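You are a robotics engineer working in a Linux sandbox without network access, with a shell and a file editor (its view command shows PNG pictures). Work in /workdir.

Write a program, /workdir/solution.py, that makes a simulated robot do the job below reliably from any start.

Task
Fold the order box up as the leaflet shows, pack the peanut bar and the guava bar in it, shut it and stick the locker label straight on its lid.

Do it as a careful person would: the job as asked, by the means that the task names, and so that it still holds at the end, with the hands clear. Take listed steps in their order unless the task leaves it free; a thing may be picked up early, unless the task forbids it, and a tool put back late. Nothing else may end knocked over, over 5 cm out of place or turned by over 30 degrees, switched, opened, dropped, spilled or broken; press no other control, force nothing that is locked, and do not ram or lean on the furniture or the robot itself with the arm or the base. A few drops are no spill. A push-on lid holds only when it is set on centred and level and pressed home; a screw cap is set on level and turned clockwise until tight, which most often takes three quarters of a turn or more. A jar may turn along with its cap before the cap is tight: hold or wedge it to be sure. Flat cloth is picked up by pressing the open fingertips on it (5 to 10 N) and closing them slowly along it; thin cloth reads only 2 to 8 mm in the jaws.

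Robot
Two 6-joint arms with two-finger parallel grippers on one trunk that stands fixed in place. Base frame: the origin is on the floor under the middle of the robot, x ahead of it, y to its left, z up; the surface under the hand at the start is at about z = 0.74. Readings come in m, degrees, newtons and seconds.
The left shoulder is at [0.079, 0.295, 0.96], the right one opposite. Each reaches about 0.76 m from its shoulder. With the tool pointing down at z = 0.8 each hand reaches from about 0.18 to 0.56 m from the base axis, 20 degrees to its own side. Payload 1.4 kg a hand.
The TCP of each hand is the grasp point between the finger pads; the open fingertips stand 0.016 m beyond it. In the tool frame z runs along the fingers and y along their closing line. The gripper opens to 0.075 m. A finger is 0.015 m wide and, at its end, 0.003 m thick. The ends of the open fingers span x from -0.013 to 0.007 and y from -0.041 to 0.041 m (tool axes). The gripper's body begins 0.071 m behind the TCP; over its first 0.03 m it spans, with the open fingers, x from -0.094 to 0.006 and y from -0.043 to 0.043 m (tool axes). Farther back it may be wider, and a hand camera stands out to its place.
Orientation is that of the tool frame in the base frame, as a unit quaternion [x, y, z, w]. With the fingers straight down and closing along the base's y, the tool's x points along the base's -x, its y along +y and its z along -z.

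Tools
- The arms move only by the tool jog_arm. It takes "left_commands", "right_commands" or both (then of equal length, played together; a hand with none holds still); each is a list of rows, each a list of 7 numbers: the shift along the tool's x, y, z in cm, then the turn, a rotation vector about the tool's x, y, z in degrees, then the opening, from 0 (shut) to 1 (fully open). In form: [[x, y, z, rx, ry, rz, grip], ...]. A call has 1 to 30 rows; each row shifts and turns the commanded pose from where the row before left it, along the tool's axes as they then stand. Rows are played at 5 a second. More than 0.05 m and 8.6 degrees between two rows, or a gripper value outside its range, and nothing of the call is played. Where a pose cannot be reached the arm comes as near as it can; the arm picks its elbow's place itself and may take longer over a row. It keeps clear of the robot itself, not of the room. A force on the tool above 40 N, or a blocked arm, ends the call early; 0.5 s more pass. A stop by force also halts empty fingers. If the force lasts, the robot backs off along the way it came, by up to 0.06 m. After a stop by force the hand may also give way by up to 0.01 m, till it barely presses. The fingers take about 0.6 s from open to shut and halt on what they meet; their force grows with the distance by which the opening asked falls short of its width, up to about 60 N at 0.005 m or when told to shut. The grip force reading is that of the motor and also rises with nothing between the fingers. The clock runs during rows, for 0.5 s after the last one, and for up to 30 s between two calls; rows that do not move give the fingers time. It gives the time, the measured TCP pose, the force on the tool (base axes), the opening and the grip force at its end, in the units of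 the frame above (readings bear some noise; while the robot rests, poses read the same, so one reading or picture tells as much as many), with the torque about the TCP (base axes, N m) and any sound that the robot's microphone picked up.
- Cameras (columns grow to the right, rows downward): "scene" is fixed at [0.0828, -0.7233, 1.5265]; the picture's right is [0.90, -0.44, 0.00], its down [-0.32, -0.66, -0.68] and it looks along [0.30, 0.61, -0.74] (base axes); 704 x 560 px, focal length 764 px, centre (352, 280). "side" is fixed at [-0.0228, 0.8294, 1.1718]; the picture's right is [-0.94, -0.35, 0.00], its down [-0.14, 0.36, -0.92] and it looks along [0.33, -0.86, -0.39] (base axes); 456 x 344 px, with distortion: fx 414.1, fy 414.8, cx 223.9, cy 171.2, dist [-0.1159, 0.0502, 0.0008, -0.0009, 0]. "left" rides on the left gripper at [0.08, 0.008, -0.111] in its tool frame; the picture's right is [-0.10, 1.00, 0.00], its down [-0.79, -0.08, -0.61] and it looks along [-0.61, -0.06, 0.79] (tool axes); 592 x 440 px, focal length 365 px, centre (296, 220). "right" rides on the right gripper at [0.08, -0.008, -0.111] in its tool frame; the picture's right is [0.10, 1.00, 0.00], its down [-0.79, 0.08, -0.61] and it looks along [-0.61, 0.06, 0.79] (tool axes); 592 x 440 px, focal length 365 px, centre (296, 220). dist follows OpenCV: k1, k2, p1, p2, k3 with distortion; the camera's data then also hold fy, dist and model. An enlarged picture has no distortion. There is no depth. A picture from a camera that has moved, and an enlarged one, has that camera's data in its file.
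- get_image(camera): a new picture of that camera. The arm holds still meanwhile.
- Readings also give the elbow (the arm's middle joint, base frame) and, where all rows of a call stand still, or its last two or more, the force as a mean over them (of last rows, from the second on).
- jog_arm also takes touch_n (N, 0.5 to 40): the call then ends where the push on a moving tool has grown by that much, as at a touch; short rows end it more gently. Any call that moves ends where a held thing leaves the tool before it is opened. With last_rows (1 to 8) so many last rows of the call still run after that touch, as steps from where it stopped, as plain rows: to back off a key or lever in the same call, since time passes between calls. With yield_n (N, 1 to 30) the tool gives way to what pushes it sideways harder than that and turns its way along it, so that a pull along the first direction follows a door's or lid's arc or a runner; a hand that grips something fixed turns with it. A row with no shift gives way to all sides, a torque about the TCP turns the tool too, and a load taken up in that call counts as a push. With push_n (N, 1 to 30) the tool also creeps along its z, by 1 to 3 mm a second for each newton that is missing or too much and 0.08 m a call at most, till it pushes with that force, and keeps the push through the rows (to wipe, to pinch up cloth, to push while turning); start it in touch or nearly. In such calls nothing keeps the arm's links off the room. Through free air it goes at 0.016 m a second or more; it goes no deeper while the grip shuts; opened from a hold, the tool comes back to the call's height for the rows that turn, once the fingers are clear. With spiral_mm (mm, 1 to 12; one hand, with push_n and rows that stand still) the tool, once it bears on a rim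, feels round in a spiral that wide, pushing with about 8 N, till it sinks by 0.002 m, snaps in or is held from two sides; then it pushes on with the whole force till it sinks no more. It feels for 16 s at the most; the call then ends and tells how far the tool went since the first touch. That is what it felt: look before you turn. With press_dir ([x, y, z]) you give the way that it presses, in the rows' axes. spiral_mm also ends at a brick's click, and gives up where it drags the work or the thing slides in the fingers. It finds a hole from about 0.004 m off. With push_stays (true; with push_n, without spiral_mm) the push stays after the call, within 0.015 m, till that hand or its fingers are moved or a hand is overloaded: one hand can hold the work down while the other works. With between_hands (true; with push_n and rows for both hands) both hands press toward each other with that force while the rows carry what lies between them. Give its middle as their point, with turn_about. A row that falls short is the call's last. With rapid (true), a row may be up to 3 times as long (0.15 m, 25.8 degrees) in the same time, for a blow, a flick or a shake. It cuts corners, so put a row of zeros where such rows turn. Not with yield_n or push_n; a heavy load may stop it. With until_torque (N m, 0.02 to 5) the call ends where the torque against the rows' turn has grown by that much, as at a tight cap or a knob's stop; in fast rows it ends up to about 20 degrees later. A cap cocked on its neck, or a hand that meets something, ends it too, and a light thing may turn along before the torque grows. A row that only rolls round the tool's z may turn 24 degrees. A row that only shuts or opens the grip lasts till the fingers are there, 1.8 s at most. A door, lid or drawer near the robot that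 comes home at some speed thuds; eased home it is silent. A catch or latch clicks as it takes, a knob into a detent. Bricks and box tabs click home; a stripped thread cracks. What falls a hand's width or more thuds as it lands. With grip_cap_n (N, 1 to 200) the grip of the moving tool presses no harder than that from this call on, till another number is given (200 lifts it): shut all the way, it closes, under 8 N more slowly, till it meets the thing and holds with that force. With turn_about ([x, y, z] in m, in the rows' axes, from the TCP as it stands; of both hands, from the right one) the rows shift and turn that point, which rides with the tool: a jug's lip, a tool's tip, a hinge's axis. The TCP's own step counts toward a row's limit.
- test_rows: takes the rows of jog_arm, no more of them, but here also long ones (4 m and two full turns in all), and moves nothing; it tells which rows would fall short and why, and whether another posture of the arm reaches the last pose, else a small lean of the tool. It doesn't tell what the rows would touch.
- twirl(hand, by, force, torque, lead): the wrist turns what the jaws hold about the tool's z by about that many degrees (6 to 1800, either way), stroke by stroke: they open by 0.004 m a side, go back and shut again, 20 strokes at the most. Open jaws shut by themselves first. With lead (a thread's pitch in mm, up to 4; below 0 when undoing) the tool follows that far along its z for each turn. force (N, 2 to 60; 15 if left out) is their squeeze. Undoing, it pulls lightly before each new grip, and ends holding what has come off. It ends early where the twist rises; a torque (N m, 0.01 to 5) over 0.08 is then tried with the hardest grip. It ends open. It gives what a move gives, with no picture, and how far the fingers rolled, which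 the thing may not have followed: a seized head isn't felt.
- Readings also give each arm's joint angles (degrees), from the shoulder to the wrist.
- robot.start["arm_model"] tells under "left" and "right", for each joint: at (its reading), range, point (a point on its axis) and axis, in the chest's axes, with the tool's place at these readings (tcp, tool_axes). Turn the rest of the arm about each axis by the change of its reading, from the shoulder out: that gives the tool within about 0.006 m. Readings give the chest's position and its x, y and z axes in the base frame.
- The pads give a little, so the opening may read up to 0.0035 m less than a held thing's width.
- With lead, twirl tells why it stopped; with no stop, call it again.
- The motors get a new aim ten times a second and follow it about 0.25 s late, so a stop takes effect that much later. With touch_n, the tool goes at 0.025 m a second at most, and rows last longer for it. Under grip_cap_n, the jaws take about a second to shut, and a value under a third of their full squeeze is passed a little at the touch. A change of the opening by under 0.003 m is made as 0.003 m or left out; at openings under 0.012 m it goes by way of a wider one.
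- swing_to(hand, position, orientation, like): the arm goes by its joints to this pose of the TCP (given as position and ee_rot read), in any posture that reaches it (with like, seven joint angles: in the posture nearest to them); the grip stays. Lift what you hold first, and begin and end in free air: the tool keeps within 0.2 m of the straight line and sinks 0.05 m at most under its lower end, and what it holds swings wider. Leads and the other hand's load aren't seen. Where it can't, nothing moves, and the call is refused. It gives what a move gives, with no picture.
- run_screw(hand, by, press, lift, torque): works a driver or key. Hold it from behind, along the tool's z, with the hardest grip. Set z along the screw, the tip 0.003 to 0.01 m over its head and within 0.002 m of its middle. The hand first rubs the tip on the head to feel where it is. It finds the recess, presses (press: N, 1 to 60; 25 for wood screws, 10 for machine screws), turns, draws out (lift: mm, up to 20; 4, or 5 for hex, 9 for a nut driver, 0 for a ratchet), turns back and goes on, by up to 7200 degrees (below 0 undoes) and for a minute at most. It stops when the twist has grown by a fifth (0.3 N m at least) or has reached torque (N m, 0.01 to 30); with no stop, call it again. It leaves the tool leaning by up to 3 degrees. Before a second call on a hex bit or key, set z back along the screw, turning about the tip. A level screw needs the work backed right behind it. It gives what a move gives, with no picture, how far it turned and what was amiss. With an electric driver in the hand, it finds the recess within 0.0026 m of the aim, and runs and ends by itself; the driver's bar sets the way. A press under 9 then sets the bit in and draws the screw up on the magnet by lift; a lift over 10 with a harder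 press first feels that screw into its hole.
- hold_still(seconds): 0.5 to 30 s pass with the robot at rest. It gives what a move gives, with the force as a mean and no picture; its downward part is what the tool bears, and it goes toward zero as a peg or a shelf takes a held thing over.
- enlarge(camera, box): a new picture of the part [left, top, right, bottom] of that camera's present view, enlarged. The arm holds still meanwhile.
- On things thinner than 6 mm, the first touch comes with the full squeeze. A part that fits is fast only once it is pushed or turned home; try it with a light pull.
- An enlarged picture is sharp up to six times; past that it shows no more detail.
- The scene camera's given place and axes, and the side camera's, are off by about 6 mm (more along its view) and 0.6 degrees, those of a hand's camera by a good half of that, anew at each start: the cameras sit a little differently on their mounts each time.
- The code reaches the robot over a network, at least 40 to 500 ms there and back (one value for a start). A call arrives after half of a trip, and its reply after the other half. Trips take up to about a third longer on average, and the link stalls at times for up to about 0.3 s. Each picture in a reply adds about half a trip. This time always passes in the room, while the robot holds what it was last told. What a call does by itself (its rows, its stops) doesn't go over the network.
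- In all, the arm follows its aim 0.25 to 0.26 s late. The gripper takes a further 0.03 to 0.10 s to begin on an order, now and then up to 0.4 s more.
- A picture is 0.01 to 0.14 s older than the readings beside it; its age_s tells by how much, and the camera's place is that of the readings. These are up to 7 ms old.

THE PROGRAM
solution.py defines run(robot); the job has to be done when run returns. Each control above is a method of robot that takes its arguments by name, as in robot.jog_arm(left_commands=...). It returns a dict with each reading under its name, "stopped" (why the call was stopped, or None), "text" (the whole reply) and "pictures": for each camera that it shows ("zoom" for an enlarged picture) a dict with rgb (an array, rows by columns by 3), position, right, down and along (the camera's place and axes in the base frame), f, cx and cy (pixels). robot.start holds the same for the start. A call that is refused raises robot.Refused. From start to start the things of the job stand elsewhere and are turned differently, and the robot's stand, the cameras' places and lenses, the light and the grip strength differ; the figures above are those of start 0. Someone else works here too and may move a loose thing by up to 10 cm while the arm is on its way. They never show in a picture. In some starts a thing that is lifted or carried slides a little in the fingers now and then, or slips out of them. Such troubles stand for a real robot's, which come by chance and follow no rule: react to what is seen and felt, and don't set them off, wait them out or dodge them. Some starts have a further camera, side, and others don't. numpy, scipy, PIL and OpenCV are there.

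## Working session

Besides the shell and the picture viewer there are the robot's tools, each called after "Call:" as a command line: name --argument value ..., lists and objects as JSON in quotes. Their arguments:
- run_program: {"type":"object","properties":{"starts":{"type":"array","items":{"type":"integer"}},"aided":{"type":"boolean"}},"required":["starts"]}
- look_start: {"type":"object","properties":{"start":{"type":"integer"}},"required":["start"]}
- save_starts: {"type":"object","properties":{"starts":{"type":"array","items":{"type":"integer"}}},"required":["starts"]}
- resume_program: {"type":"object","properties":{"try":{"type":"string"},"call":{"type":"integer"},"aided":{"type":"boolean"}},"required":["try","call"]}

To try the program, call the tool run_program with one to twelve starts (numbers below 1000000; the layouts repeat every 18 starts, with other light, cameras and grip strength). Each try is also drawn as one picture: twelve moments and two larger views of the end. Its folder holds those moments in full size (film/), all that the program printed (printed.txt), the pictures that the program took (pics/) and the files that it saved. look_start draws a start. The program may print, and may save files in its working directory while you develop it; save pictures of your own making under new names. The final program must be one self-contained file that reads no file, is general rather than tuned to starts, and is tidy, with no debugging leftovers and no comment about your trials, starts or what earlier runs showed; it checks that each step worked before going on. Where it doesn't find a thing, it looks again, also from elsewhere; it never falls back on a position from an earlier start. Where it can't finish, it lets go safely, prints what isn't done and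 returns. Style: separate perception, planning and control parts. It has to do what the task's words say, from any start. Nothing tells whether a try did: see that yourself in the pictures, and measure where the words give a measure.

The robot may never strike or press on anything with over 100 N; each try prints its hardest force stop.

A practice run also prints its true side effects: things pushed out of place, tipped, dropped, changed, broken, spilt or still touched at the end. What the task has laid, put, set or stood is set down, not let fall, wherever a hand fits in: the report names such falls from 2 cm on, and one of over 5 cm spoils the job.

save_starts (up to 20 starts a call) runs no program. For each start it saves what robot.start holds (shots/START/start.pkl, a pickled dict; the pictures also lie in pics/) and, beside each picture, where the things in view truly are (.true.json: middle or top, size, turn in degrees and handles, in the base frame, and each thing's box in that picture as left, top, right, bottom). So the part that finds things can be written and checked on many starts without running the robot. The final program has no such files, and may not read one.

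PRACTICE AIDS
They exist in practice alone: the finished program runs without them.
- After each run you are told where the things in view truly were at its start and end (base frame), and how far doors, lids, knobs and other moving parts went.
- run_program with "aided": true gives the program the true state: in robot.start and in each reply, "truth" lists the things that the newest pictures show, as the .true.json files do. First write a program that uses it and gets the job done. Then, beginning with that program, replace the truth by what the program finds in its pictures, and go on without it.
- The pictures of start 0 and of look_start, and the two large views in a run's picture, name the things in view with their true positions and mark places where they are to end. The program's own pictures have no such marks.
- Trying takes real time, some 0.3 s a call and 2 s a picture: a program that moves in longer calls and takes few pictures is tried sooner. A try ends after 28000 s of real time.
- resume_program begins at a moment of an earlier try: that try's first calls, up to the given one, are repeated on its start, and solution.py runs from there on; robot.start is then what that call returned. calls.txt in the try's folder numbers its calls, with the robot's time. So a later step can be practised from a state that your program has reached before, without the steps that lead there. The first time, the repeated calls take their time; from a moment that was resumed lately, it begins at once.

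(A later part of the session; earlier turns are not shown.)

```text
truly, parts that move: order box left wall top turns from 90 (shut) to 0 (open) degrees: 0 at the start, -0.3 to 97.9 on the way, 91.3 at the end; order box left inner wall turns from 90 (shut) to 0 (open) degrees: 0 at the start, -0.2 to 99.1 on the way, 87.9 at the end; order box left outer wall turns from 90 (shut) to 0 (open) degrees: -0 at the start, -2.9 to 90.4 on the way, 89.5 at the end; order box left front ear turns from 90 (shut) to 0 (open) degrees: -0 at the start, -28.5 to 158 on the way, 89.5 at the end; order box right front ear turns from 90 (shut) to 0 (open) degrees: -0 at the start, -28.5 to 153.2 on the way, 89.5 at the end; order box left back ear turns from 90 (shut) to 0 (open) degrees: 0 at the start, -26.7 to 146.5 on the way, 89.5 at the end; order box front wall turns from 90 (shut) to 0 (open) degrees: 0 at the start, 0 to 147.1 on the way, 89.2 at the end; order box right outer wall turns from 90 (shut) to 0 (open) degrees: -0 at the start, -0 to 90.4 on the way, 89.5 at the end

start 126: the program ran to its end; ended at 1484 s after 880 calls; force stops 0; side effects: none; picture: runs/112_start126/film.png
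truly, at the start (base frame, m): order box middle [0.346, 0.009, 0.741], turned -71.0 degrees; peanut bar middle [0.411, 0.255, 0.748], turned 12.0 degrees; order box inside top [0.35, 0.01, 0.743], turned -71.0 degrees; guava bar middle [0.297, 0.344, 0.748], turned -157.0 degrees; locker label middle [0.269, -0.398, 0.815], turned -74.0 degrees; order box right front ear middle [0.303, -0.127, 0.741], turned to -0.0 degrees (shut 90.0, open 0.0); order box left inner wall middle [0.286, 0.185, 0.741], turned to 0.0 degrees (shut 90.0, open 0.0); order box left wall top middle [0.296, 0.155, 0.741], turned to 0.0 degrees (shut 90.0, open 0.0); order box right outer wall middle [0.386, -0.107, 0.741], turned to -0.0 degrees (shut 90.0, open 0.0); order box left back ear middle [0.389, 0.144, 0.741], turned to 0.0 degrees (shut 90.0, open 0.0); order box right wall top middle [0.396, -0.138, 0.741], turned to 0.0 degrees (shut 90.0, open 0.0); order box left outer wall middle [0.306, 0.124, 0.741], turned to -0.0 degrees (shut 90.0, open 0.0); order box front wall middle [0.265, -0.019, 0.741], turned to 0.0 degrees (shut 90.0, open 0.0); order box right inner wall middle [0.406, -0.168, 0.741], turned to 0.0 degrees (shut 90.0, open 0.0); order box left lid wing middle [0.474, 0.161, 0.741], turned to 0.0 degrees (shut 90.0, open 0.0); order box right back ear middle [0.463, -0.073, 0.741], turned to 0.0 degrees (shut 90.0, open 0.0)
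truly, at the end (base frame, m): order box middle [0.386, 0.028, 0.741], turned -75.0 degrees; peanut bar middle [0.396, -0.002, 0.751], turned 105.0 degrees; order box inside top [0.39, 0.029, 0.743], turned -75.0 degrees; guava bar middle [0.379, 0.061, 0.751], turned -75.0 degrees; locker label middle [0.389, 0.028, 0.799], turned -75.0 degrees; label feeder middle [0.326, -0.382, 0.777], turned -74.0 degrees; order box right wall top middle [0.409, -0.059, 0.8], turned to 88.2 degrees (shut 90.0, open 0.0); order box right front ear middle [0.379, -0.068, 0.769], turned to 89.5 degrees (shut 90.0, open 0.0); order box right outer wall middle [0.41, -0.063, 0.771], turned to 89.5 degrees (shut 90.0, open 0.0); order box right inner wall middle [0.408, -0.056, 0.771], turned to 91.1 degrees (shut 90.0, open 0.0); order box right lid wing middle [0.407, -0.05, 0.776], turned to 94.8 degrees (shut 90.0, open 0.0); order box right back ear middle [0.439, -0.051, 0.769], turned to 89.5 degrees (shut 90.0, open 0.0); order box left wall top middle [0.363, 0.115, 0.8], turned to 90.2 degrees (shut 90.0, open 0.0); order box lid middle [0.387, 0.028, 0.797], turned to 91.3 degrees (shut 90.0, open 0.0); order box front wall middle [0.331, 0.013, 0.77], turned to 89.4 degrees (shut 90.0, open 0.0); order box tuck flap middle [0.334, 0.014, 0.769], turned to 88.2 degrees (shut 90.0, open 0.0)
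truly, parts that move: order box right front ear turns from 90 (shut) to 0 (open) degrees: -0 at the start, -28 to 153.7 on the way, 89.5 at the end; order box left inner wall turns from 90 (shut) to 0 (open) degrees: 0 at the start, 0 to 99 on the way, 89.1 at the end; order box left wall top turns from 90 (shut) to 0 (open) degrees: 0 at the start, -0.2 to 96.6 on the way, 90.2 at the end; order box right outer wall turns from 90 (shut) to 0 (open) degrees: -0 at the start, -0.1 to 90.5 on the way, 89.5 at the end; order box left back ear turns from 90 (shut) to 0 (open) degrees: 0 at the start, -29.9 to 159.9 on the way, 89.5 at the end; order box right wall top turns from 90 (shut) to 0 (open) degrees: 0 at the start, -0.2 to 98.7 on the way, 88.2 at the end; order box left outer wall turns from 90 (shut) to 0 (open) degrees: -0 at the start, -0 to 90.6 on the way, 89.5 at the end; order box front wall turns from 90 (shut) to 0 (open) degrees: 0 at the start, 0 to 147 on the way, 89.4 at the end

start 127: the program ran to its end; ended at 1497 s after 1040 calls; force stops 0; side effects: none; picture: runs/112_start127/film.png
truly, at the start (base frame, m): order box middle [0.265, 0.152, 0.741], turned -100.0 degrees; peanut bar middle [0.433, 0.394, 0.748], turned -55.0 degrees; order box inside top [0.269, 0.151, 0.743], turned -100.0 degrees; guava bar middle [0.232, 0.493, 0.748], turned -31.0 degrees; locker label middle [0.44, -0.245, 0.815], turned -91.0 degrees; order box right outer wall middle [0.243, 0.032, 0.741], turned to -0.0 degrees (shut 90.0, open 0.0); order box right wall top middle [0.237, 0.0, 0.741], turned to 0.0 degrees (shut 90.0, open 0.0); order box right back ear middle [0.327, 0.024, 0.741], turned to 0.0 degrees (shut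 90.0, open 0.0); order box right inner wall middle [0.232, -0.032, 0.741], turned to 0.0 degrees (shut 90.0, open 0.0); order box back wall middle [0.35, 0.137, 0.741], turned to -0.0 degrees (shut 90.0, open 0.0); order box front wall middle [0.181, 0.167, 0.741], turned to 0.0 degrees (shut 90.0, open 0.0); order box right lid wing middle [0.414, 0.02, 0.741], turned to 0.0 degrees (shut 90.0, open 0.0); order box left inner wall middle [0.299, 0.336, 0.741], turned to 0.0 degrees (shut 90.0, open 0.0); order box left wall top middle [0.293, 0.304, 0.741], turned to 0.0 degrees (shut 90.0, open 0.0); order box left outer wall middle [0.287, 0.273, 0.741], turned to -0.0 degrees (shut 90.0, open 0.0); order box lid middle [0.432, 0.122, 0.741], turned to -0.0 degrees (shut 90.0, open 0.0)
truly, at the end (base frame, m): order box middle [0.382, 0.101, 0.741], turned -91.0 degrees; peanut bar middle [0.383, 0.07, 0.751], turned -92.0 degrees; order box inside top [0.386, 0.101, 0.743], turned -91.0 degrees; guava bar middle [0.383, 0.135, 0.751], turned -92.0 degrees; locker label middle [0.381, 0.1, 0.799], turned -91.0 degrees; order box left wall top middle [0.384, 0.191, 0.8], turned to 90.4 degrees (shut 90.0, open 0.0); order box left outer wall middle [0.384, 0.195, 0.771], turned to 89.5 degrees (shut 90.0, open 0.0); order box left front ear middle [0.352, 0.192, 0.77], turned to 89.5 degrees (shut 90.0, open 0.0); order box left inner wall middle [0.384, 0.187, 0.771], turned to 88.9 degrees (shut 90.0, open 0.0); order box left lid wing middle [0.384, 0.181, 0.776], turned to 96.0 degrees (shut 90.0, open 0.0); order box left back ear middle [0.415, 0.19, 0.769], turned to 89.5 degrees (shut 90.0, open 0.0); label feeder middle [0.5, -0.246, 0.777], turned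 -91.0 degrees; order box lid middle [0.383, 0.101, 0.797], turned to 91.2 degrees (shut 90.0, open 0.0); order box front wall middle [0.325, 0.102, 0.77], turned to 89.2 degrees (shut 90.0, open 0.0); order box tuck flap middle [0.328, 0.102, 0.769], turned to 88.4 degrees (shut 90.0, open 0.0); order box back wall middle [0.438, 0.1, 0.771], turned to 91.2 degrees (shut 90.0, open 0.0)
truly, parts that move: order box right outer wall turns from 90 (shut) to 0 (open) degrees: -0 at the start, -0 to 90.5 on the way, 89.5 at the end; order box right wall top turns from 90 (shut) to 0 (open) degrees: 0 at the start, -0.1 to 98.3 on the way, 89.5 at the end; order box right back ear turns from 90 (shut) to 0 (open) degrees: 0 at the start, -31.6 to 158.1 on the way, 89.5 at the end; order box right inner wall turns from 90 (shut) to 0 (open) degrees: 0 at the start, 0 to 99.1 on the way, 89.8 at the end; order box back wall turns from 90 (shut) to 0 (open) degrees: -0 at the start, -0 to 148.9 on the way, 91.2 at the end; order box front wall turns from 90 (shut) to 0 (open) degrees: 0 at the start, 0 to 150.3 on the way, 89.2 at the end; order box right lid wing turns from 90 (shut) to 0 (open) degrees: 0 at the start, 0 to 157.6 on the way, 94 at the end; order box left inner wall turns from 90 (shut) to 0 (open) degrees: 0 at the start, 0 to 99.1 on the way, 88.9 at the end

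start 128: the program ran to its end; ended at 1243 s after 794 calls; force stops 0; side effects: ob candy broken; picture: runs/112_start128/film.png
truly, at the start (base frame, m): order box middle [0.505, -0.015, 0.741], turned 50.0 degrees; peanut bar middle [0.351, 0.287, 0.748], turned -108.0 degrees; order box inside top [0.502, -0.013, 0.743], turned 50.0 degrees; guava bar middle [0.509, 0.317, 0.748], turned 155.0 degrees; locker label middle [0.495, -0.291, 0.815], turned -90.0 degrees; order box left back ear middle [0.367, -0.049, 0.741], turned to 0.0 degrees (shut 90.0, open 0.0); order box left lid wing middle [0.308, 0.016, 0.741], turned to 0.0 degrees (shut 90.0, open 0.0); order box left wall top middle [0.405, -0.134, 0.741], turned to 0.0 degrees (shut 90.0, open 0.0); order box left inner wall middle [0.385, -0.158, 0.741], turned to 0.0 degrees (shut 90.0, open 0.0); order box left outer wall middle [0.426, -0.109, 0.741], turned to -0.0 degrees (shut 90.0, open 0.0); order box tuck flap middle [0.314, 0.146, 0.741], turned to -0.0 degrees (shut 90.0, open 0.0); order box back wall middle [0.44, 0.04, 0.741], turned to -0.0 degrees (shut 90.0, open 0.0); order box lid middle [0.376, 0.094, 0.741], turned to -0.0 degrees (shut 90.0, open 0.0); order box left front ear middle [0.495, -0.157, 0.741], turned to -0.0 degrees (shut 90.0, open 0.0); order box right lid wing middle [0.441, 0.174, 0.741], turned to 0.0 degrees (shut 90.0, open 0.0); order box front wall middle [0.57, -0.07, 0.741], turned to 0.0 degrees (shut 90.0, open 0.0)
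truly, at the end (base frame, m): order box middle [0.378, 0.058, 0.741], turned -91.0 degrees; peanut bar middle [0.407, 0.385, 0.748], turned -91.0 degrees; order box inside top [0.382, 0.058, 0.743], turned -91.0 degrees; guava bar middle [0.548, 0.333, 0.748], turned 90.0 degrees; locker label middle [0.495, -0.291, 0.815], turned -90.0 degrees; order box right lid wing middle [0.434, -0.047, 0.855], turned to 0.1 degrees (shut 90.0, open 0.0); order box left lid wing middle [0.438, 0.16, 0.855], turned to 0.0 degrees (shut 90.0, open 0.0); label feeder middle [0.555, -0.291, 0.777], turned -90.0 degrees; order box right wall top middle [0.377, -0.033, 0.8], turned to 89.4 degrees (shut 90.0, open 0.0); order box left wall top middle [0.38, 0.148, 0.8], turned to 88.3 degrees (shut 90.0, open 0.0); order box right outer wall middle [0.377, -0.036, 0.771], turned to 89.5 degrees (shut 90.0, open 0.0); order box right front ear middle [0.345, -0.032, 0.769], turned to 89.5 degrees (shut 90.0, open 0.0); order box right inner wall middle [0.377, -0.029, 0.771], turned to 89.9 degrees (shut 90.0, open 0.0); order box right back ear middle [0.409, -0.033, 0.769], turned to 89.5 degrees (shut 90.0, open 0.0); order box left outer wall middle [0.38, 0.151, 0.771], turned to 89.5 degrees (shut 90.0, open 0.0); order box left front ear middle [0.348, 0.148, 0.769], turned to 89.5 degrees (shut 90.0, open 0.0)
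truly, parts that move: order box left back ear turns from 90 (shut) to 0 (open) degrees: 0 at the start, -23.7 to 148.6 on the way, 89.5 at the end; order box left lid wing turns from 90 (shut) to 0 (open) degrees: 0 at the start, 0 to 0.1 on the way, 0 at the end; order box left wall top turns from 90 (shut) to 0 (open) degrees: 0 at the start, -0.2 to 98.2 on the way, 88.3 at the end; order box left inner wall turns from 90 (shut) to 0 (open) degrees: 0 at the start, 0 to 109.5 on the way, 91 at the end; order box left outer wall turns from 90 (shut) to 0 (open) degrees: -0 at the start, -0 to 90.4 on the way, 89.5 at the end; order box tuck flap turns from 90 (shut) to 0 (open) degrees: -0 at the start, -0 to 0.4 on the way, 0.4 at the end; order box back wall turns from 90 (shut) to 0 (open) degrees: -0 at the start, -0 to 146.2 on the way, 89.4 at the end; order box lid turns from 90 (shut) to 0 (open) degrees: -0 at the start, -0 to 7.8 on the way, 0.3 at the end

start 129: the program ran to its end; ended at 1537 s after 943 calls; force stops 1, the hardest at 40 N; side effects: none; picture: runs/112_start129/film.png
truly, at the start (base frame, m): order box middle [0.367, 0.088, 0.741], turned -108.0 degrees; peanut bar middle [0.354, 0.493, 0.748], turned 53.0 degrees; order box inside top [0.371, 0.087, 0.743], turned -108.0 degrees; guava bar middle [0.563, 0.324, 0.748], turned -10.0 degrees; locker label middle [0.464, -0.288, 0.815], turned -52.0 degrees; order box right wall top middle [0.32, -0.06, 0.741], turned to 0.0 degrees (shut 90.0, open 0.0); order box right front ear middle [0.252, 0.004, 0.741], turned to -0.0 degrees (shut 90.0, open 0.0); order box right inner wall middle [0.31, -0.09, 0.741], turned to 0.0 degrees (shut 90.0, open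 0.0); order box right outer wall middle [0.33, -0.029, 0.741], turned to -0.0 degrees (shut 90.0, open 0.0); order box right back ear middle [0.412, -0.047, 0.741], turned to 0.0 degrees (shut 90.0, open 0.0); order box front wall middle [0.286, 0.114, 0.741], turned to 0.0 degrees (shut 90.0, open 0.0); order box left front ear middle [0.322, 0.223, 0.741], turned to -0.0 degrees (shut 90.0, open 0.0); order box left wall top middle [0.415, 0.235, 0.741], turned to 0.0 degrees (shut 90.0, open 0.0); order box left outer wall middle [0.405, 0.204, 0.741], turned to -0.0 degrees (shut 90.0, open 0.0); order box left inner wall middle [0.424, 0.265, 0.741], turned to 0.0 degrees (shut 90.0, open 0.0); order box back wall middle [0.449, 0.062, 0.741], turned to -0.0 degrees (shut 90.0, open 0.0)
truly, at the end (base frame, m): order box middle [0.386, 0.076, 0.741], turned -60.0 degrees; peanut bar middle [0.406, 0.052, 0.751], turned 120.0 degrees; order box inside top [0.39, 0.078, 0.743], turned -60.0 degrees; guava bar middle [0.372, 0.108, 0.751], turned -61.0 degrees; locker label middle [0.382, 0.076, 0.799], turned -60.0 degrees; label feeder middle [0.511, -0.251, 0.777], turned -52.0 degrees; order box left wall top middle [0.342, 0.155, 0.8], turned to 88.0 degrees (shut 90.0, open 0.0); order box left outer wall middle [0.34, 0.158, 0.771], turned to 89.5 degrees (shut 90.0, open 0.0); order box left back ear middle [0.369, 0.17, 0.769], turned to 89.5 degrees (shut 90.0, open 0.0); order box left inner wall middle [0.344, 0.151, 0.771], turned to 91.3 degrees (shut 90.0, open 0.0); order box left lid wing middle [0.347, 0.146, 0.776], turned to 95.5 degrees (shut 90.0, open 0.0); order box right wall top middle [0.431, -0.002, 0.8], turned to 89.3 degrees (shut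 90.0, open 0.0); order box right front ear middle [0.403, -0.018, 0.77], turned to 89.5 degrees (shut 90.0, open 0.0); order box left front ear middle [0.314, 0.139, 0.77], turned to 89.5 degrees (shut 90.0, open 0.0); order box right outer wall middle [0.433, -0.005, 0.771], turned to 89.5 degrees (shut 90.0, open 0.0); order box right inner wall middle [0.429, 0.001, 0.771], turned to 90.0 degrees (shut 90.0, open 0.0)
truly, parts that move: order box right wall top turns from 90 (shut) to 0 (open) degrees: 0 at the start, 0 to 93.8 on the way, 89.3 at the end; order box right front ear turns from 90 (shut) to 0 (open) degrees: -0 at the start, -38.2 to 154.5 on the way, 89.5 at the end; order box right inner wall turns from 90 (shut) to 0 (open) degrees: 0 at the start, 0 to 110 on the way, 90 at the end; order box right outer wall turns from 90 (shut) to 0 (open) degrees: -0 at the start, -0 to 90.4 on the way, 89.5 at the end; order box right back ear turns from 90 (shut) to 0 (open) degrees: 0 at the start, -27.8 to 156.9 on the way, 89.5 at the end; order box front wall turns from 90 (shut) to 0 (open) degrees: 0 at the start, 0 to 149 on the way, 89.2 at the end; order box left front ear turns from 90 (shut) to 0 (open) degrees: -0 at the start, -37.2 to 156.1 on the way, 89.5 at the end; order box left wall top turns from 90 (shut) to 0 (open) degrees: 0 at the start, -0.3 to 98.1 on the way, 88 at the end

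start 131: the program ran to its end; ended at 1298 s after 826 calls; force stops 0; side effects: ob candy broken; picture: runs/112_start131/film.png
truly, at the start (base frame, m): order box middle [0.343, 0.112, 0.741], turned -90.0 degrees; peanut bar middle [0.304, 0.381, 0.748], turned -28.0 degrees; order box inside top [0.347, 0.112, 0.743], turned -90.0 degrees; guava bar middle [0.4, 0.425, 0.748], turned -176.0 degrees; locker label middle [0.49, -0.283, 0.815], turned -78.0 degrees; order box right front ear middle [0.259, -0.003, 0.741], turned to -0.0 degrees (shut 90.0, open 0.0); order box left inner wall middle [0.341, 0.299, 0.741], turned to 0.0 degrees (shut 90.0, open 0.0); order box left wall top middle [0.341, 0.267, 0.741], turned to 0.0 degrees (shut 90.0, open 0.0); order box right outer wall middle [0.344, -0.01, 0.741], turned to -0.0 degrees (shut 90.0, open 0.0); order box left outer wall middle [0.342, 0.235, 0.741], turned to -0.0 degrees (shut 90.0, open 0.0); order box right wall top middle [0.344, -0.043, 0.741], turned to 0.0 degrees (shut 90.0, open 0.0); order box front wall middle [0.257, 0.112, 0.741], turned to 0.0 degrees (shut 90.0, open 0.0); order box left front ear middle [0.258, 0.226, 0.741], turned to -0.0 degrees (shut 90.0, open 0.0); order box right inner wall middle [0.344, -0.074, 0.741], turned to 0.0 degrees (shut 90.0, open 0.0); order box left back ear middle [0.426, 0.228, 0.741], turned to 0.0 degrees (shut 90.0, open 0.0); order box right back ear middle [0.428, -0.002, 0.741], turned to 0.0 degrees (shut 90.0, open 0.0)
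truly, at the end (base frame, m): order box middle [0.372, 0.078, 0.741], turned -90.0 degrees; peanut bar middle [0.376, 0.049, 0.751], turned -90.0 degrees; order box inside top [0.376, 0.078, 0.743], turned -90.0 degrees; guava bar middle [0.372, 0.111, 0.751], turned 90.0 degrees; locker label middle [0.371, 0.08, 0.799], turned -92.0 degrees; order box left wall top middle [0.372, 0.168, 0.8], turned to 87.6 degrees (shut 90.0, open 0.0); order box left outer wall middle [0.372, 0.171, 0.771], turned to 89.5 degrees (shut 90.0, open 0.0); order box left inner wall middle [0.372, 0.164, 0.771], turned to 91.7 degrees (shut 90.0, open 0.0); order box left lid wing middle [0.372, 0.158, 0.776], turned to 94.3 degrees (shut 90.0, open 0.0); order box left back ear middle [0.403, 0.168, 0.769], turned to 89.5 degrees (shut 90.0, open 0.0); order box left front ear middle [0.34, 0.168, 0.77], turned to 89.5 degrees (shut 90.0, open 0.0); label feeder middle [0.549, -0.271, 0.777], turned -78.0 degrees; order box right wall top middle [0.373, -0.013, 0.799], turned to 90.5 degrees (shut 90.0, open 0.0); order box right outer wall middle [0.373, -0.016, 0.771], turned to 89.5 degrees (shut 90.0, open 0.0); order box right front ear middle [0.341, -0.013, 0.77], turned to 89.5 degrees (shut 90.0, open 0.0); order box right inner wall middle [0.373, -0.009, 0.771], turned to 88.8 degrees (shut 90.0, open 0.0)
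truly, parts that move: order box right front ear turns from 90 (shut) to 0 (open) degrees: -0 at the start, -40.8 to 151.4 on the way, 89.5 at the end; order box left inner wall turns from 90 (shut) to 0 (open) degrees: 0 at the start, 0 to 109.9 on the way, 91.7 at the end; order box left wall top turns from 90 (shut) to 0 (open) degrees: 0 at the start, -0.2 to 96.1 on the way, 87.6 at the end; order box right outer wall turns from 90 (shut) to 0 (open) degrees: -0 at the start, -0 to 90.4 on the way, 89.5 at the end; order box left outer wall turns from 90 (shut) to 0 (open) degrees: -0 at the start, -0 to 90.4 on the way, 89.5 at the end; order box right wall top turns from 90 (shut) to 0 (open) degrees: 0 at the start, 0 to 96.7 on the way, 90.5 at the end; order box front wall turns from 90 (shut) to 0 (open) degrees: 0 at the start, 0 to 149.8 on the way, 89.2 at the end; order box left front ear turns from 90 (shut) to 0 (open) degrees: -0 at the start, -40.8 to 152.4 on the way, 89.5 at the end

start 133: the program ran to its end; ended at 1884 s after 891 calls; force stops 0; side effects: none; picture: runs/112_start133/film.png
truly, at the start (base frame, m): order box middle [0.375, -0.113, 0.741], turned -105.0 degrees; peanut bar middle [0.368, 0.25, 0.748], turned 167.0 degrees; order box inside top [0.379, -0.114, 0.743], turned -105.0 degrees; guava bar middle [0.535, 0.125, 0.748], turned -66.0 degrees; locker label middle [0.565, -0.361, 0.815], turned -119.0 degrees; order box left front ear middle [0.323, 0.019, 0.741], turned to -0.0 degrees (shut 90.0, open 0.0); order box right front ear middle [0.264, -0.203, 0.741], turned to -0.0 degrees (shut 90.0, open 0.0); order box front wall middle [0.292, -0.091, 0.741], turned to 0.0 degrees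 (shut 90.0, open 0.0); order box right outer wall middle [0.344, -0.231, 0.741], turned to -0.0 degrees (shut 90.0, open 0.0); order box left outer wall middle [0.406, 0.005, 0.741], turned to -0.0 degrees (shut 90.0, open 0.0); order box left wall top middle [0.414, 0.037, 0.741], turned to 0.0 degrees (shut 90.0, open 0.0); order box right wall top middle [0.335, -0.263, 0.741], turned to 0.0 degrees (shut 90.0, open 0.0); order box left inner wall middle [0.422, 0.067, 0.741], turned to 0.0 degrees (shut 90.0, open 0.0); order box right inner wall middle [0.327, -0.294, 0.741], turned to 0.0 degrees (shut 90.0, open 0.0); order box right back ear middle [0.427, -0.246, 0.741], turned to 0.0 degrees (shut 90.0, open 0.0); order box back wall middle [0.458, -0.135, 0.741], turned to -0.0 degrees (shut 90.0, open 0.0)
truly, at the end (base frame, m): order box middle [0.387, 0.031, 0.741], turned -89.0 degrees; peanut bar middle [0.391, 0.001, 0.751], turned 91.0 degrees; order box inside top [0.391, 0.031, 0.743], turned -89.0 degrees; guava bar middle [0.39, 0.063, 0.751], turned -89.0 degrees; locker label middle [0.386, 0.031, 0.799], turned -88.0 degrees; order box right wall top middle [0.388, -0.059, 0.799], turned to 90.6 degrees (shut 90.0, open 0.0); order box right outer wall middle [0.388, -0.062, 0.771], turned to 89.5 degrees (shut 90.0, open 0.0); order box left wall top middle [0.385, 0.121, 0.8], turned to 87.9 degrees (shut 90.0, open 0.0); order box right back ear middle [0.419, -0.058, 0.769], turned to 89.5 degrees (shut 90.0, open 0.0); order box right inner wall middle [0.388, -0.055, 0.771], turned to 88.7 degrees (shut 90.0, open 0.0); order box right lid wing middle [0.389, -0.048, 0.776], turned to 96.9 degrees (shut 90.0, open 0.0); order box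 right front ear middle [0.356, -0.06, 0.77], turned to 89.5 degrees (shut 90.0, open 0.0); order box left front ear middle [0.353, 0.121, 0.77], turned to 89.5 degrees (shut 90.0, open 0.0); order box left outer wall middle [0.385, 0.125, 0.771], turned to 89.5 degrees (shut 90.0, open 0.0); order box left inner wall middle [0.385, 0.118, 0.771], turned to 91.4 degrees (shut 90.0, open 0.0); order box left lid wing middle [0.386, 0.111, 0.776], turned to 96.5 degrees (shut 90.0, open 0.0)
truly, parts that move: order box left front ear turns from 90 (shut) to 0 (open) degrees: -0 at the start, -27.9 to 155.9 on the way, 89.5 at the end; order box right front ear turns from 90 (shut) to 0 (open) degrees: -0 at the start, -27.9 to 152.1 on the way, 89.5 at the end; order box front wall turns from 90 (shut) to 0 (open) degrees: 0 at the start, 0 to 147 on the way, 89.2 at the end; order box right outer wall turns from 90 (shut) to 0 (open) degrees: -0 at the start, -0 to 90.4 on the way, 89.5 at the end; order box left outer wall turns from 90 (shut) to 0 (open) degrees: -0 at the start, -0 to 90.4 on the way, 89.5 at the end; order box left wall top turns from 90 (shut) to 0 (open) degrees: 0 at the start, -0.2 to 98.7 on the way, 87.9 at the end; order box right wall top turns from 90 (shut) to 0 (open) degrees: 0 at the start, -0.3 to 98.8 on the way, 90.6 at the end; order box left inner wall turns from 90 (shut) to 0 (open) degrees: 0 at the start, 0 to 109.9 on the way, 91.4 at the end

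start 137: the program ran to its end; ended at 1344 s after 822 calls; force stops 0; side effects: none; picture: runs/112_start137/film.png
truly, at the start (base frame, m): order box middle [0.448, 0.087, 0.741], turned -124.0 degrees; peanut bar middle [0.548, 0.399, 0.748], turned 54.0 degrees; order box inside top [0.452, 0.085, 0.743], turned -124.0 degrees; guava bar middle [0.569, 0.546, 0.748], turned -37.0 degrees; locker label middle [0.376, -0.263, 0.815], turned -78.0 degrees; order box right front ear middle [0.314, 0.039, 0.741], turned to -0.0 degrees (shut 90.0, open 0.0); order box right inner wall middle [0.344, -0.068, 0.741], turned to 0.0 degrees (shut 90.0, open 0.0); order box right wall top middle [0.362, -0.041, 0.741], turned to 0.0 degrees (shut 90.0, open 0.0); order box right outer wall middle [0.38, -0.014, 0.741], turned to -0.0 degrees (shut 90.0, open 0.0); order box front wall middle [0.377, 0.135, 0.741], turned to 0.0 degrees (shut 90.0, open 0.0); order box right back ear middle [0.454, -0.055, 0.741], turned to 0.0 degrees (shut 90.0, open 0.0); order box left front ear middle [0.442, 0.23, 0.741], turned to -0.0 degrees (shut 90.0, open 0.0); order box back wall middle [0.519, 0.04, 0.741], turned to -0.0 degrees (shut 90.0, open 0.0); order box left outer wall middle [0.516, 0.189, 0.741], turned to -0.0 degrees (shut 90.0, open 0.0); label feeder middle [0.435, -0.251, 0.777], turned -78.0 degrees; order box right lid wing middle [0.532, -0.093, 0.741], turned to 0.0 degrees (shut 90.0, open 0.0)
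truly, at the end (base frame, m): order box middle [0.4, 0.105, 0.741], turned -60.0 degrees; peanut bar middle [0.418, 0.078, 0.751], turned 120.0 degrees; order box inside top [0.404, 0.107, 0.743], turned -60.0 degrees; guava bar middle [0.383, 0.133, 0.751], turned -60.0 degrees; locker label middle [0.402, 0.106, 0.799], turned -60.0 degrees; order box left wall top middle [0.355, 0.183, 0.8], turned to 89.7 degrees (shut 90.0, open 0.0); label feeder middle [0.435, -0.251, 0.777], turned -78.0 degrees; order box left back ear middle [0.382, 0.198, 0.769], turned to 89.5 degrees (shut 90.0, open 0.0); order box left outer wall middle [0.353, 0.186, 0.771], turned to 89.5 degrees (shut 90.0, open 0.0); order box left inner wall middle [0.357, 0.18, 0.771], turned to 89.5 degrees (shut 90.0, open 0.0); order box left lid wing middle [0.361, 0.174, 0.776], turned to 96.7 degrees (shut 90.0, open 0.0); order box left front ear middle [0.327, 0.167, 0.77], turned to 89.5 degrees (shut 90.0, open 0.0); order box lid middle [0.4, 0.105, 0.797], turned to 91.2 degrees (shut 90.0, open 0.0); order box back wall middle [0.449, 0.133, 0.771], turned to 91.2 degrees (shut 90.0, open 0.0); order box tuck flap middle [0.353, 0.078, 0.769], turned to 88.4 degrees (shut 90.0, open 0.0); order box front wall middle [0.351, 0.076, 0.77], turned to 89.2 degrees (shut 90.0, open 0.0)
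truly, parts that move: order box right front ear turns from 90 (shut) to 0 (open) degrees: -0 at the start, -28.3 to 152.2 on the way, 89.5 at the end; order box right inner wall turns from 90 (shut) to 0 (open) degrees: 0 at the start, 0 to 109 on the way, 89.1 at the end; order box right wall top turns from 90 (shut) to 0 (open) degrees: 0 at the start, 0 to 96.9 on the way, 90.2 at the end; order box right outer wall turns from 90 (shut) to 0 (open) degrees: -0 at the start, -0 to 90.4 on the way, 89.5 at the end; order box front wall turns from 90 (shut) to 0 (open) degrees: 0 at the start, 0 to 147.2 on the way, 89.2 at the end; order box right back ear turns from 90 (shut) to 0 (open) degrees: 0 at the start, -28.8 to 154.7 on the way, 89.5 at the end; order box left front ear turns from 90 (shut) to 0 (open) degrees: -0 at the start, -28.3 to 155.9 on the way, 89.5 at the end; order box back wall turns from 90 (shut) to 0 (open) degrees: -0 at the start, -0 to 148.3 on the way, 91.2 at the end

start 140: the program ran to its end; ended at 1308 s after 750 calls; force stops 0; side effects: none; picture: runs/112_start140/film.png
truly, at the start (base frame, m): order box middle [0.407, 0.168, 0.741], turned -121.0 degrees; peanut bar middle [0.453, 0.456, 0.748], turned 148.0 degrees; order box inside top [0.41, 0.166, 0.743], turned -121.0 degrees; guava bar middle [0.662, 0.25, 0.748], turned 70.0 degrees; locker label middle [0.542, -0.297, 0.815], turned -110.0 degrees; order box right inner wall middle [0.311, 0.008, 0.741], turned to 0.0 degrees (shut 90.0, open 0.0); order box left front ear middle [0.394, 0.31, 0.741], turned to -0.0 degrees (shut 90.0, open 0.0); order box right wall top middle [0.327, 0.036, 0.741], turned to 0.0 degrees (shut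 90.0, open 0.0); order box right outer wall middle [0.344, 0.063, 0.741], turned to -0.0 degrees (shut 90.0, open 0.0); order box front wall middle [0.334, 0.212, 0.741], turned to 0.0 degrees (shut 90.0, open 0.0); order box right front ear middle [0.276, 0.113, 0.741], turned to -0.0 degrees (shut 90.0, open 0.0); order box left outer wall middle [0.47, 0.273, 0.741], turned to -0.0 degrees (shut 90.0, open 0.0); order box left wall top middle [0.487, 0.301, 0.741], turned to 0.0 degrees (shut 90.0, open 0.0); order box right back ear middle [0.42, 0.027, 0.741], turned to 0.0 degrees (shut 90.0, open 0.0); order box left inner wall middle [0.503, 0.328, 0.741], turned to 0.0 degrees (shut 90.0, open 0.0); order box right lid wing middle [0.5, -0.008, 0.741], turned to 0.0 degrees (shut 90.0, open 0.0)
truly, at the end (base frame, m): order box middle [0.385, 0.033, 0.741], turned -91.0 degrees; peanut bar middle [0.384, 0.004, 0.751], turned 89.0 degrees; order box inside top [0.389, 0.033, 0.743], turned -91.0 degrees; guava bar middle [0.385, 0.068, 0.751], turned 90.0 degrees; locker label middle [0.383, 0.035, 0.799], turned -89.0 degrees; order box right wall top middle [0.384, -0.057, 0.8], turned to 89.2 degrees (shut 90.0, open 0.0); order box left wall top middle [0.386, 0.124, 0.8], turned to 87.8 degrees (shut 90.0, open 0.0); order box right outer wall middle [0.384, -0.06, 0.771], turned to 89.5 degrees (shut 90.0, open 0.0); order box right front ear middle [0.352, -0.056, 0.77], turned to 89.5 degrees (shut 90.0, open 0.0); order box right inner wall middle [0.384, -0.053, 0.771], turned to 90.1 degrees (shut 90.0, open 0.0); order box right back ear middle [0.415, -0.057, 0.769], turned to 89.5 degrees (shut 90.0, open 0.0); order box right lid wing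 middle [0.384, -0.046, 0.776], turned to 96.1 degrees (shut 90.0, open 0.0); order box left outer wall middle [0.386, 0.127, 0.771], turned to 89.5 degrees (shut 90.0, open 0.0); order box left front ear middle [0.354, 0.124, 0.77], turned to 89.5 degrees (shut 90.0, open 0.0); order box left inner wall middle [0.386, 0.12, 0.771], turned to 91.5 degrees (shut 90.0, open 0.0); order box left back ear middle [0.417, 0.123, 0.769], turned to 89.5 degrees (shut 90.0, open 0.0)
truly, parts that move: order box right inner wall turns from 90 (shut) to 0 (open) degrees: 0 at the start, 0 to 110.4 on the way, 90.1 at the end; order box left front ear turns from 90 (shut) to 0 (open) degrees: -0 at the start, -27.9 to 157.1 on the way, 89.5 at the end; order box right wall top turns from 90 (shut) to 0 (open) degrees: 0 at the start, -0.3 to 97.1 on the way, 89.2 at the end; order box right outer wall turns from 90 (shut) to 0 (open) degrees: -0 at the start, -0 to 90.4 on the way, 89.5 at the end; order box front wall turns from 90 (shut) to 0 (open) degrees: 0 at the start, 0 to 147.1 on the way, 89.2 at the end; order box right front ear turns from 90 (shut) to 0 (open) degrees: -0 at the start, -27.9 to 150.7 on the way, 89.5 at the end; order box left outer wall turns from 90 (shut) to 0 (open) degrees: -0 at the start, -0 to 90.5 on the way, 89.5 at the end; order box left wall top turns from 90 (shut) to 0 (open) degrees: 0 at the start, -0.2 to 97.8 on the way, 87.8 at the end

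start 142: the program ran to its end; ended at 324 s after 168 calls; force stops 0; side effects: none; picture: runs/112_start142/film.png
truly, at the start (base frame, m): order box middle [0.251, 0.02, 0.741], turned -64.0 degrees; peanut bar middle [0.29, 0.287, 0.748], turned -146.0 degrees; order box inside top [0.254, 0.021, 0.743], turned -64.0 degrees; guava bar middle [0.431, 0.332, 0.748], turned -130.0 degrees; locker label middle [0.474, -0.346, 0.815], turned -51.0 degrees; order box right outer wall middle [0.305, -0.09, 0.741], turned to -0.0 degrees (shut 90.0, open 0.0); order box right front ear middle [0.226, -0.121, 0.741], turned to -0.0 degrees (shut 90.0, open 0.0); order box right wall top middle [0.319, -0.119, 0.741], turned to 0.0 degrees (shut 90.0, open 0.0); order box front wall middle [0.174, -0.018, 0.741], turned to 0.0 degrees (shut 90.0, open 0.0); order box right back ear middle [0.377, -0.046, 0.741], turned to 0.0 degrees (shut 90.0, open 0.0); order box back wall middle [0.327, 0.058, 0.741], turned to -0.0 degrees (shut 90.0, open 0.0); order box right inner wall middle [0.333, -0.148, 0.741], turned to 0.0 degrees (shut 90.0, open 0.0); order box left lid wing middle [0.357, 0.188, 0.741], turned to 0.0 degrees (shut 90.0, open 0.0); order box left back ear middle [0.275, 0.16, 0.741], turned to 0.0 degrees (shut 90.0, open 0.0); order box left outer wall middle [0.196, 0.129, 0.741], turned to -0.0 degrees (shut 90.0, open 0.0); order box right lid wing middle [0.449, 0.003, 0.741], turned to 0.0 degrees (shut 90.0, open 0.0)
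truly, at the end (base frame, m): order box middle [0.341, 0.011, 0.741], turned -97.0 degrees; peanut bar middle [0.398, 0.461, 0.748], turned -90.0 degrees; order box inside top [0.345, 0.01, 0.743], turned -97.0 degrees; guava bar middle [0.431, 0.337, 0.748], turned -91.0 degrees; locker label middle [0.474, -0.346, 0.815], turned -51.0 degrees; order box right front ear middle [0.251, -0.093, 0.762], turned to 0.0 degrees (shut 90.0, open 0.0); order box right inner wall middle [0.317, -0.174, 0.743], turned to 0.1 degrees (shut 90.0, open 0.0); order box right wall top middle [0.321, -0.143, 0.742], turned to -0.0 degrees (shut 90.0, open 0.0); order box left inner wall middle [0.365, 0.196, 0.743], turned to 0.0 degrees (shut 90.0, open 0.0); order box right outer wall middle [0.325, -0.111, 0.742], turned to 0.8 degrees (shut 90.0, open 0.0); order box left wall top middle [0.361, 0.164, 0.742], turned to -0.0 degrees (shut 90.0, open 0.0); order box left front ear middle [0.281, 0.134, 0.762], turned to 0.0 degrees (shut 90.0, open 0.0); order box right back ear middle [0.406, -0.113, 0.755], turned to 0.0 degrees (shut 90.0, open 0.0); order box left outer wall middle [0.357, 0.132, 0.742], turned to 0.8 degrees (shut 90.0, open 0.0); order box front wall middle [0.265, 0.021, 0.762], turned to 46.4 degrees (shut 90.0, open 0.0); order box left back ear middle [0.436, 0.114, 0.755], turned to 0.1 degrees (shut 90.0, open 0.0)
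truly, parts that move: order box right outer wall turns from 90 (shut) to 0 (open) degrees: -0 at the start, -0 to 1 on the way, 0.8 at the end; order box right front ear turns from 90 (shut) to 0 (open) degrees: -0 at the start, -0 to -0 on the way, 0 at the end; order box right wall top turns from 90 (shut) to 0 (open) degrees: 0 at the start, 0 to 0 on the way, -0 at the end; order box front wall turns from 90 (shut) to 0 (open) degrees: 0 at the start, 0 to 82.6 on the way, 46.4 at the end; order box right back ear turns from 90 (shut) to 0 (open) degrees: 0 at the start, 0 to 0 on the way, 0 at the end; order box back wall turns from 90 (shut) to 0 (open) degrees: -0 at the start, -0 to 65.4 on the way, 30 at the end; order box right inner wall turns from 90 (shut) to 0 (open) degrees: 0 at the start, 0 to 0.1 on the way, 0.1 at the end; order box left lid wing turns from 90 (shut) to 0 (open) degrees: 0 at the start, 0 to 0.2 on the way, 0.2 at the end
```

```bash
cd /workdir; python3 sm.py 112 30 30 | cut -c1-260; echo; tail -25 runs/112_start142/log.txt | cut -c1-400
```

```text
S116: **13@540 the tabs didn't click into their slots; DONE; FINAL label -0,2,57 yaw -2 tilt 2 lw=95 lt=87 rw=95; 1668s real 2640 cpu 97 pics 384
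S118: DONE; FINAL label 2,-1,57 yaw -2 tilt 2 lw=96; 1468s real 2374 cpu 82 pics 386
S120: **1@85 the finger slipped off the front edge; **1@103 out of the arm's reach; DONE; FINAL label -1,-3,57 yaw 1 tilt 2 lw=97 rw=94; 1790s real 2814 cpu 100 pics 382
S126: DONE; FINAL label 3,-1,57 yaw 0 tilt 2 rw=95; 1482s real 2472 cpu 102 pics 456
S127: DONE; FINAL label -1,-1,57 yaw 0 tilt 2 lw=96; 1496s real 2528 cpu 102 pics 511
S128: **1@72 the peanut bar slipped out of the fingers; **14@657 the peanut bar slipped out of the fingers; **14@726 the peanut bar isn't seen; **14@794 the peanut bar isn't seen; **14@794 EXC; 1242s real 1877 cpu 98 pics 390
S129: DONE; FINAL label -4,2,57 yaw -0 tilt 2 lw=96; 1535s real 2489 cpu 93 pics 460
S131: **14@562 the peanut bar isn't in the fingers; **19@734 the tuck flap isn't bent far enough; DONE; FINAL label -1,2,57 yaw -2 tilt 2 lw=94; 1298s real 2179 cpu 87 pics 373
S133: DONE; FINAL label -1,0,57 yaw 1 tilt 2 lw=96 rw=97; 1880s real 2827 cpu 86 pics 404
S137: DONE; FINAL label 2,-0,57 yaw 0 tilt 2 lw=97; 1344s real 2306 cpu 89 pics 363
S140: DONE; FINAL label -2,2,57 yaw 2 tilt 2 rw=96; 1306s real 2186 cpu 66 pics 339
S142: **2@160 no arm reaches there; **2@164 no arm reaches there; **2@168 no arm reaches there; **2@168 EXC; 305s real 562 cpu 61 pics 94

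104 184s  # slide_blank L ((85, 115), -40, (0, 0)) c1.0 
104 184s  #  beside R ((0, -185), 0, (0, 0)) c0.5 
114 204s    look 0.96 box 316,-40,-0.5
114 204s  # slide_blank L ((0, 185), 0, (0, 0)) c0.5 
114 204s  #  beside R ((35, -185), 40, (0, 0)) c0.7 
124 221s    look 0.97 box 332,-7,-20.2
124 221s  # first_folds L (70, 1, 8) c2.9  | hold R (100, 40, 1.5) c0.2 
142 256s    look 0.95 TILT7 bottom=7
154 293s    look 0.93 TILT34 bottom=34 front=51
160 305s    look 0.91 box 344,12,-7.3 bottom=0 front=46 back=30?
160 305s == 2 front wall (real 527 cpu 43)
160 305s    BOXTO 352,30,-12.0
160 305s   why 2 right (90, (-12, 0), 40) step 11 68,43,-11,55,-11,-15 own 1 10
160 305s   why 0 left (-60, (-12, 25), 40) step 1 -50,10,58,-3,-11,15 own 1 8
160 305s   FAIL no arm reaches there ['raise_wall', 'prepare', 'best_with_hold', 'ranked']
164 305s    BOXTO 352,30,-12.0
164 305s   why 2 right (90, (-12, 0), 40) step 11 68,43,-11,55,-11,-15 own 1 10
164 305s   why 0 left (-60, (-12, 25), 40) step 1 -50,10,58,-3,-11,15 own 1 8
164 305s   FAIL no arm reaches there ['raise_wall', 'prepare', 'best_with_hold', 'ranked']
168 305s    BOXTO 352,30,-12.0
168 305s   why 2 right (90, (-12, 0), 40) step 11 68,43,-11,55,-11,-15 own 1 10
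168 305s   why 0 left (-60, (-12, 25), 40) step 1 -50,10,58,-3,-11,15 own 1 8
168 305s   FAIL no arm reaches there ['raise_wall', 'prepare', 'best_with_hold', 'ranked']
168 305s EXC Failure('no arm reaches there') [('attempt', 2544), ('raise_wall', 2679), ('prepare', 2563), ('best_with_hold', 1080), ('ranked', 1038)]
168 305s end real 562 cpu 61 pics 94
```

```bash
cd /workdir && cat src/g0_body.py
```

```text
# ==============================================================================================
# CONTROL: the soft arms, aimed so that the fingertips go where they should
# ==============================================================================================

BREAKAWAY = 0.15  # degrees of travel over which a joint's friction turns round
PADS_GIVE = 0.0024  # under a grip of about 5 N


def trailing(side, q, slip):
    """The degrees by which each joint trails its command when it has last moved that way."""
    load = AS_BUILT[side].gravity_torque(q)
    band = [0.43, 0.27, 0.32, 0.85, 0.82, 0.68] + np.abs(load) * [0, 0.14, 0.14, 0.27, 0.49, 0]
    return band * slip + [-0.09, 0.07, -0.28, 0.22, -0.03, -0.01] + load * [0, -0.03, -0.01, -0.09, -0.34, 0]


def read_pose(reply, side):
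    """Where the motors say that the fingertips are."""
    return pose(Rotation.from_quat(reply[side + "_ee_rot"]).as_matrix(), reply[side + "_position"]) @ TCP_TO_TIP


class Arm:
    def __init__(self, side, reply):
        self.side, self.built = side, AS_BUILT[side]
        self.model = ArmModel(side, inv(read_pose(reply, side)) @ camera_pose(reply["pictures"][side]))
        self.slip = np.zeros(6)  # the way in which each joint has last moved
        self.vigour = 1.0  # the share of a planned push that it gives
        self.narrowest = 0.0  # the opening that counts as shut, on a soft thing
        self.read(reply)
        self.aimed_opening = min(self.opening, WIDEST)
        self.restart()

    def read(self, reply):
        q = joints_from_reading(self.side, reply[self.side + "_joint angles"])
        J = self.built.jacobian(q, TCP_TO_TIP[2, 3])
        finer = np.array(reply[self.side + "_position"]) - (self.built.forward(q) @ TIP_TO_TCP)[:3, 3]
        self.q = q + np.degrees(J.T @ np.linalg.solve(J @ J.T + 0.002 * np.eye(3), finer))
        self.opening, self.grip = reply[self.side + "_opening"], reply[self.side + "_finger_force"]
        self.reading = read_pose(reply, self.side)

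    def restart(self):
        self.command, self.slip, self.trim, self.push = self.reading, np.zeros(6), np.zeros(6), np.zeros(3)
        self.aim, self.aimed_q = self.tip, self.q.copy()

    @property
    def chain(self):
        return self.model.chain

    @property
    def true_joints(self):
        return self.q + self.model.error(self.q, self.slip)

    @property
    def tip(self):
        return self.chain.forward(self.true_joints)

    def command_for(self, tip, push):
        """The pose to ask for so that, past friction and give, the tips get there with that force."""
        q = self.chain.inverse(tip)
        q = q - self.model.error(q, np.zeros(6))
        self.slip = np.clip(self.slip + (q - self.aimed_q) / BREAKAWAY, -1, 1)
        self.aim, self.aimed_q, self.push = tip, q, push
        lead = trailing(self.side, q, self.slip) - self.model.play * self.slip + self.trim
        return self.built.forward(np.clip(q + lead + self.vigour * push @ self.built.give(q), JOINT_LOW - 3, JOINT_HIGH + 3))

    def make_up(self, share, most=4.0):
        """Trims the command by a share of what the joints lack, up to so many newtons' worth."""
        miss = share * (self.aimed_q - self.q - self.model.play * self.slip)
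        slip = np.clip(self.slip + miss / BREAKAWAY, -1, 1)
        trim, self.slip = self.trim + miss - (slip - self.slip) * BREAKAWAY, slip
        force = np.linalg.lstsq(self.built.give(self.q).T, trim, rcond=None)[0]
        self.trim = trim / max(1.0, np.linalg.norm(force) / most)

    def exerted(self):
        """The force of the fingertips, judged by how far the joints trail their commands."""
        lag = self.built.inverse(self.command) - self.q - trailing(self.side, self.q, self.slip)
        return np.linalg.lstsq(self.built.give(self.q).T, lag, rcond=None)[0]


class Body:
    """Both arms and the cameras."""

    def __init__(self, robot):
        self.robot = robot
        self.arms = {side: Arm(side, robot.start) for side in SIDES}
        self.heard = ""

    def call(self, name, **arguments):
        reply = getattr(self.robot, name)(**arguments)
        if "left_position" in reply:
            for arm in self.arms.values():
                arm.read(reply)
            self.heard += reply["text"]
        return reply

    def follow(self, **steps):
        """Leads one hand, or both together, through their steps."""
        now = {side: Step(self.arms[side].aim, self.arms[side].aimed_opening, self.arms[side].push) for side in steps}
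        course = []
        for goals in zip(*steps.values()):
            goals = dict(zip(steps, goals))
            count = 1
            for side, goal in goals.items():
                distance, angle = gap(now[side].tip, goal.tip)
                change = np.linalg.norm((goal.push - now[side].push) * [1, 1, 0.25])
                count = max(count, *np.ceil([distance / goal.pace, angle / 7, change / 1.5,
                                             abs(goal.opening - now[side].opening) / 0.025]).astype(int))
            course += [{side: Step(blend(now[side].tip, goal.tip, s), (1 - s) * now[side].opening + s * goal.opening,
                                   (1 - s) * now[side].push + s * goal.push) for side, goal in goals.items()}
                       for s in np.arange(1, count + 1) / count]
            now = goals
        if any(np.isnan(self.arms[side].chain.inverse(np.array([goals[side].tip for goals in course]))).any() for side in steps):
            raise Failure("out of the arm's reach")
        while course:
            course = course[self._play(course):]

    def _rows(self, goals):
        """The rows that take each hand on to its goal."""
        ends = {side: (self.arms[side].command, self.arms[side].command_for(goal.tip, goal.push))
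                for side, goal in goals.items()}
        count = max(int(max(distance / 0.048, angle / 8.3)) + 1 for distance, angle in (gap(*e) for e in ends.values()))
        rows = [{} for _ in range(count)]
        for side, (start, end) in ends.items():
            arm = self.arms[side]
            arm.aimed_opening = float(np.clip(goals[side].opening, arm.narrowest, WIDEST))
            for i, row in enumerate(rows):
                command = blend(start, end, (i + 1) / count)
                change, arm.command = TCP_TO_TIP @ inv(arm.command) @ command @ TIP_TO_TCP, command
                row[side] = [*(100 * change[:3, 3]).tolist(), *np.degrees(log_rot(change[:3, :3])).tolist(),
                             arm.aimed_opening / WIDEST]
        return rows

    def _play(self, course):
        """Plays as much of the course as one call takes and tells how many of its goals that was."""
        rows, reached = [], []
        while len(rows) < 26 and len(set(reached)) < len(course):
            more = self._rows(course[len(set(reached))])
            rows, reached = rows + more, reached + [len(set(reached)) + 1] * len(more)
        reply = self.call("jog_arm", **{side + "_commands": [row[side] for row in rows] for side in course[0]})
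        if not reply["stopped"] and "out of reach" not in reply["text"]:
            return reached[-1]
        for side in course[0]:
            if not self.regain(side) and "%s hand" % OTHER[side] not in reply["text"]:
                self.arms[side].restart()
        stop = re.search(r"row (\d+) \((left|right) hand\).*?(left the tool|force on the tool)", reply["stopped"] or "")
        if not stop or (stop[3] == "force on the tool" and not self._ease(stop[2], course)):
            raise Failure("a move " + reply["stopped"]) if reply["stopped"] else FellShort("a move fell short")
        return reached[min(int(stop[1]), len(rows)) - 1]

    def _ease(self, side, course):
        """Lets a hand press less hard if it only holds the work down; tells whether it does."""
        self.arms[side].vigour *= 0.75
        return len(course[0]) == 2 and self.arms[side].vigour > 0.5 and gap(course[0][side].tip, course[-1][side].tip)[0] < 1e-4

    def regain(self, side):
        """Makes the commanded pose known again, as is needed after a move that was cut short; tells whether that worked."""
        arm = self.arms[side]
        tcp, here = arm.reading @ TIP_TO_TCP, arm.reading
        try:
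            self.call("swing_to", hand=side, position=tcp[:3, 3].tolist(), like=joints_to_reading(side, arm.q),
                      orientation=Rotation.from_matrix(tcp[:3, :3]).as_quat().tolist())
        except self.robot.Refused:
            return False
        arm.restart()
        arm.command = here
        return True

    def check_arrival(self, side):
        """In free air, a hand that rests far from its aim has another commanded pose than is thought."""
        arm = self.arms[side]
        goal = Step(arm.aim, arm.aimed_opening)
        if gap(arm.tip, arm.aim)[0] > 0.006 and self.regain(side):
            self.follow(**{side: [goal] * 2})

    def squeeze(self, side, force, opening, rows=4):
        """Takes the fingers to this opening, with no more than this force from now on. What they hold is let go first."""
        if opening > self.arms[side].aimed_opening:
            self._move_fingers(side, opening, rows)
            rows = 1
        self._move_fingers(side, opening, rows, grip_cap_n=force)

    def _move_fingers(self, side, opening, rows, **options):
        arm, here = self.arms[side], self.arms[side].reading
        arm.aimed_opening, arm.narrowest = opening, 0.0
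        if self.call("jog_arm", **{side + "_commands": [[0.0] * 6 + [opening / WIDEST]] * rows}, **options)["stopped"]:
            arm.command = here

    def close_gently(self, side, width):
        """Takes a light carton of this width by asking for just so much less as the pads give."""
        arm = self.arms[side]
        for less in (PADS_GIVE, PADS_GIVE + 0.0038):
            self._move_fingers(side, width + 0.006, 1, grip_cap_n=FULL_GRIP)
            self._move_fingers(side, width - less, 2)
            if arm.grip > 0.7:
                break
        arm.narrowest = arm.aimed_opening

    def settle(self, side, tolerance=0.002, tries=2):
        """In free air, trims the command until the tips are at their aim."""
        arm = self.arms[side]
        for _ in range(tries):
            if np.linalg.norm((arm.tip - arm.aim)[:3, 3] * [1, 1, 0.4]) < tolerance:
                break
            goal = Step(arm.aim, arm.aimed_opening)
            arm.make_up(0.6)
            try:
                self.follow(**{side: [goal] * 2})
            except Failure:
                return self.follow(**{side: [goal] * 2})
        arm.trim = np.zeros(6)
```

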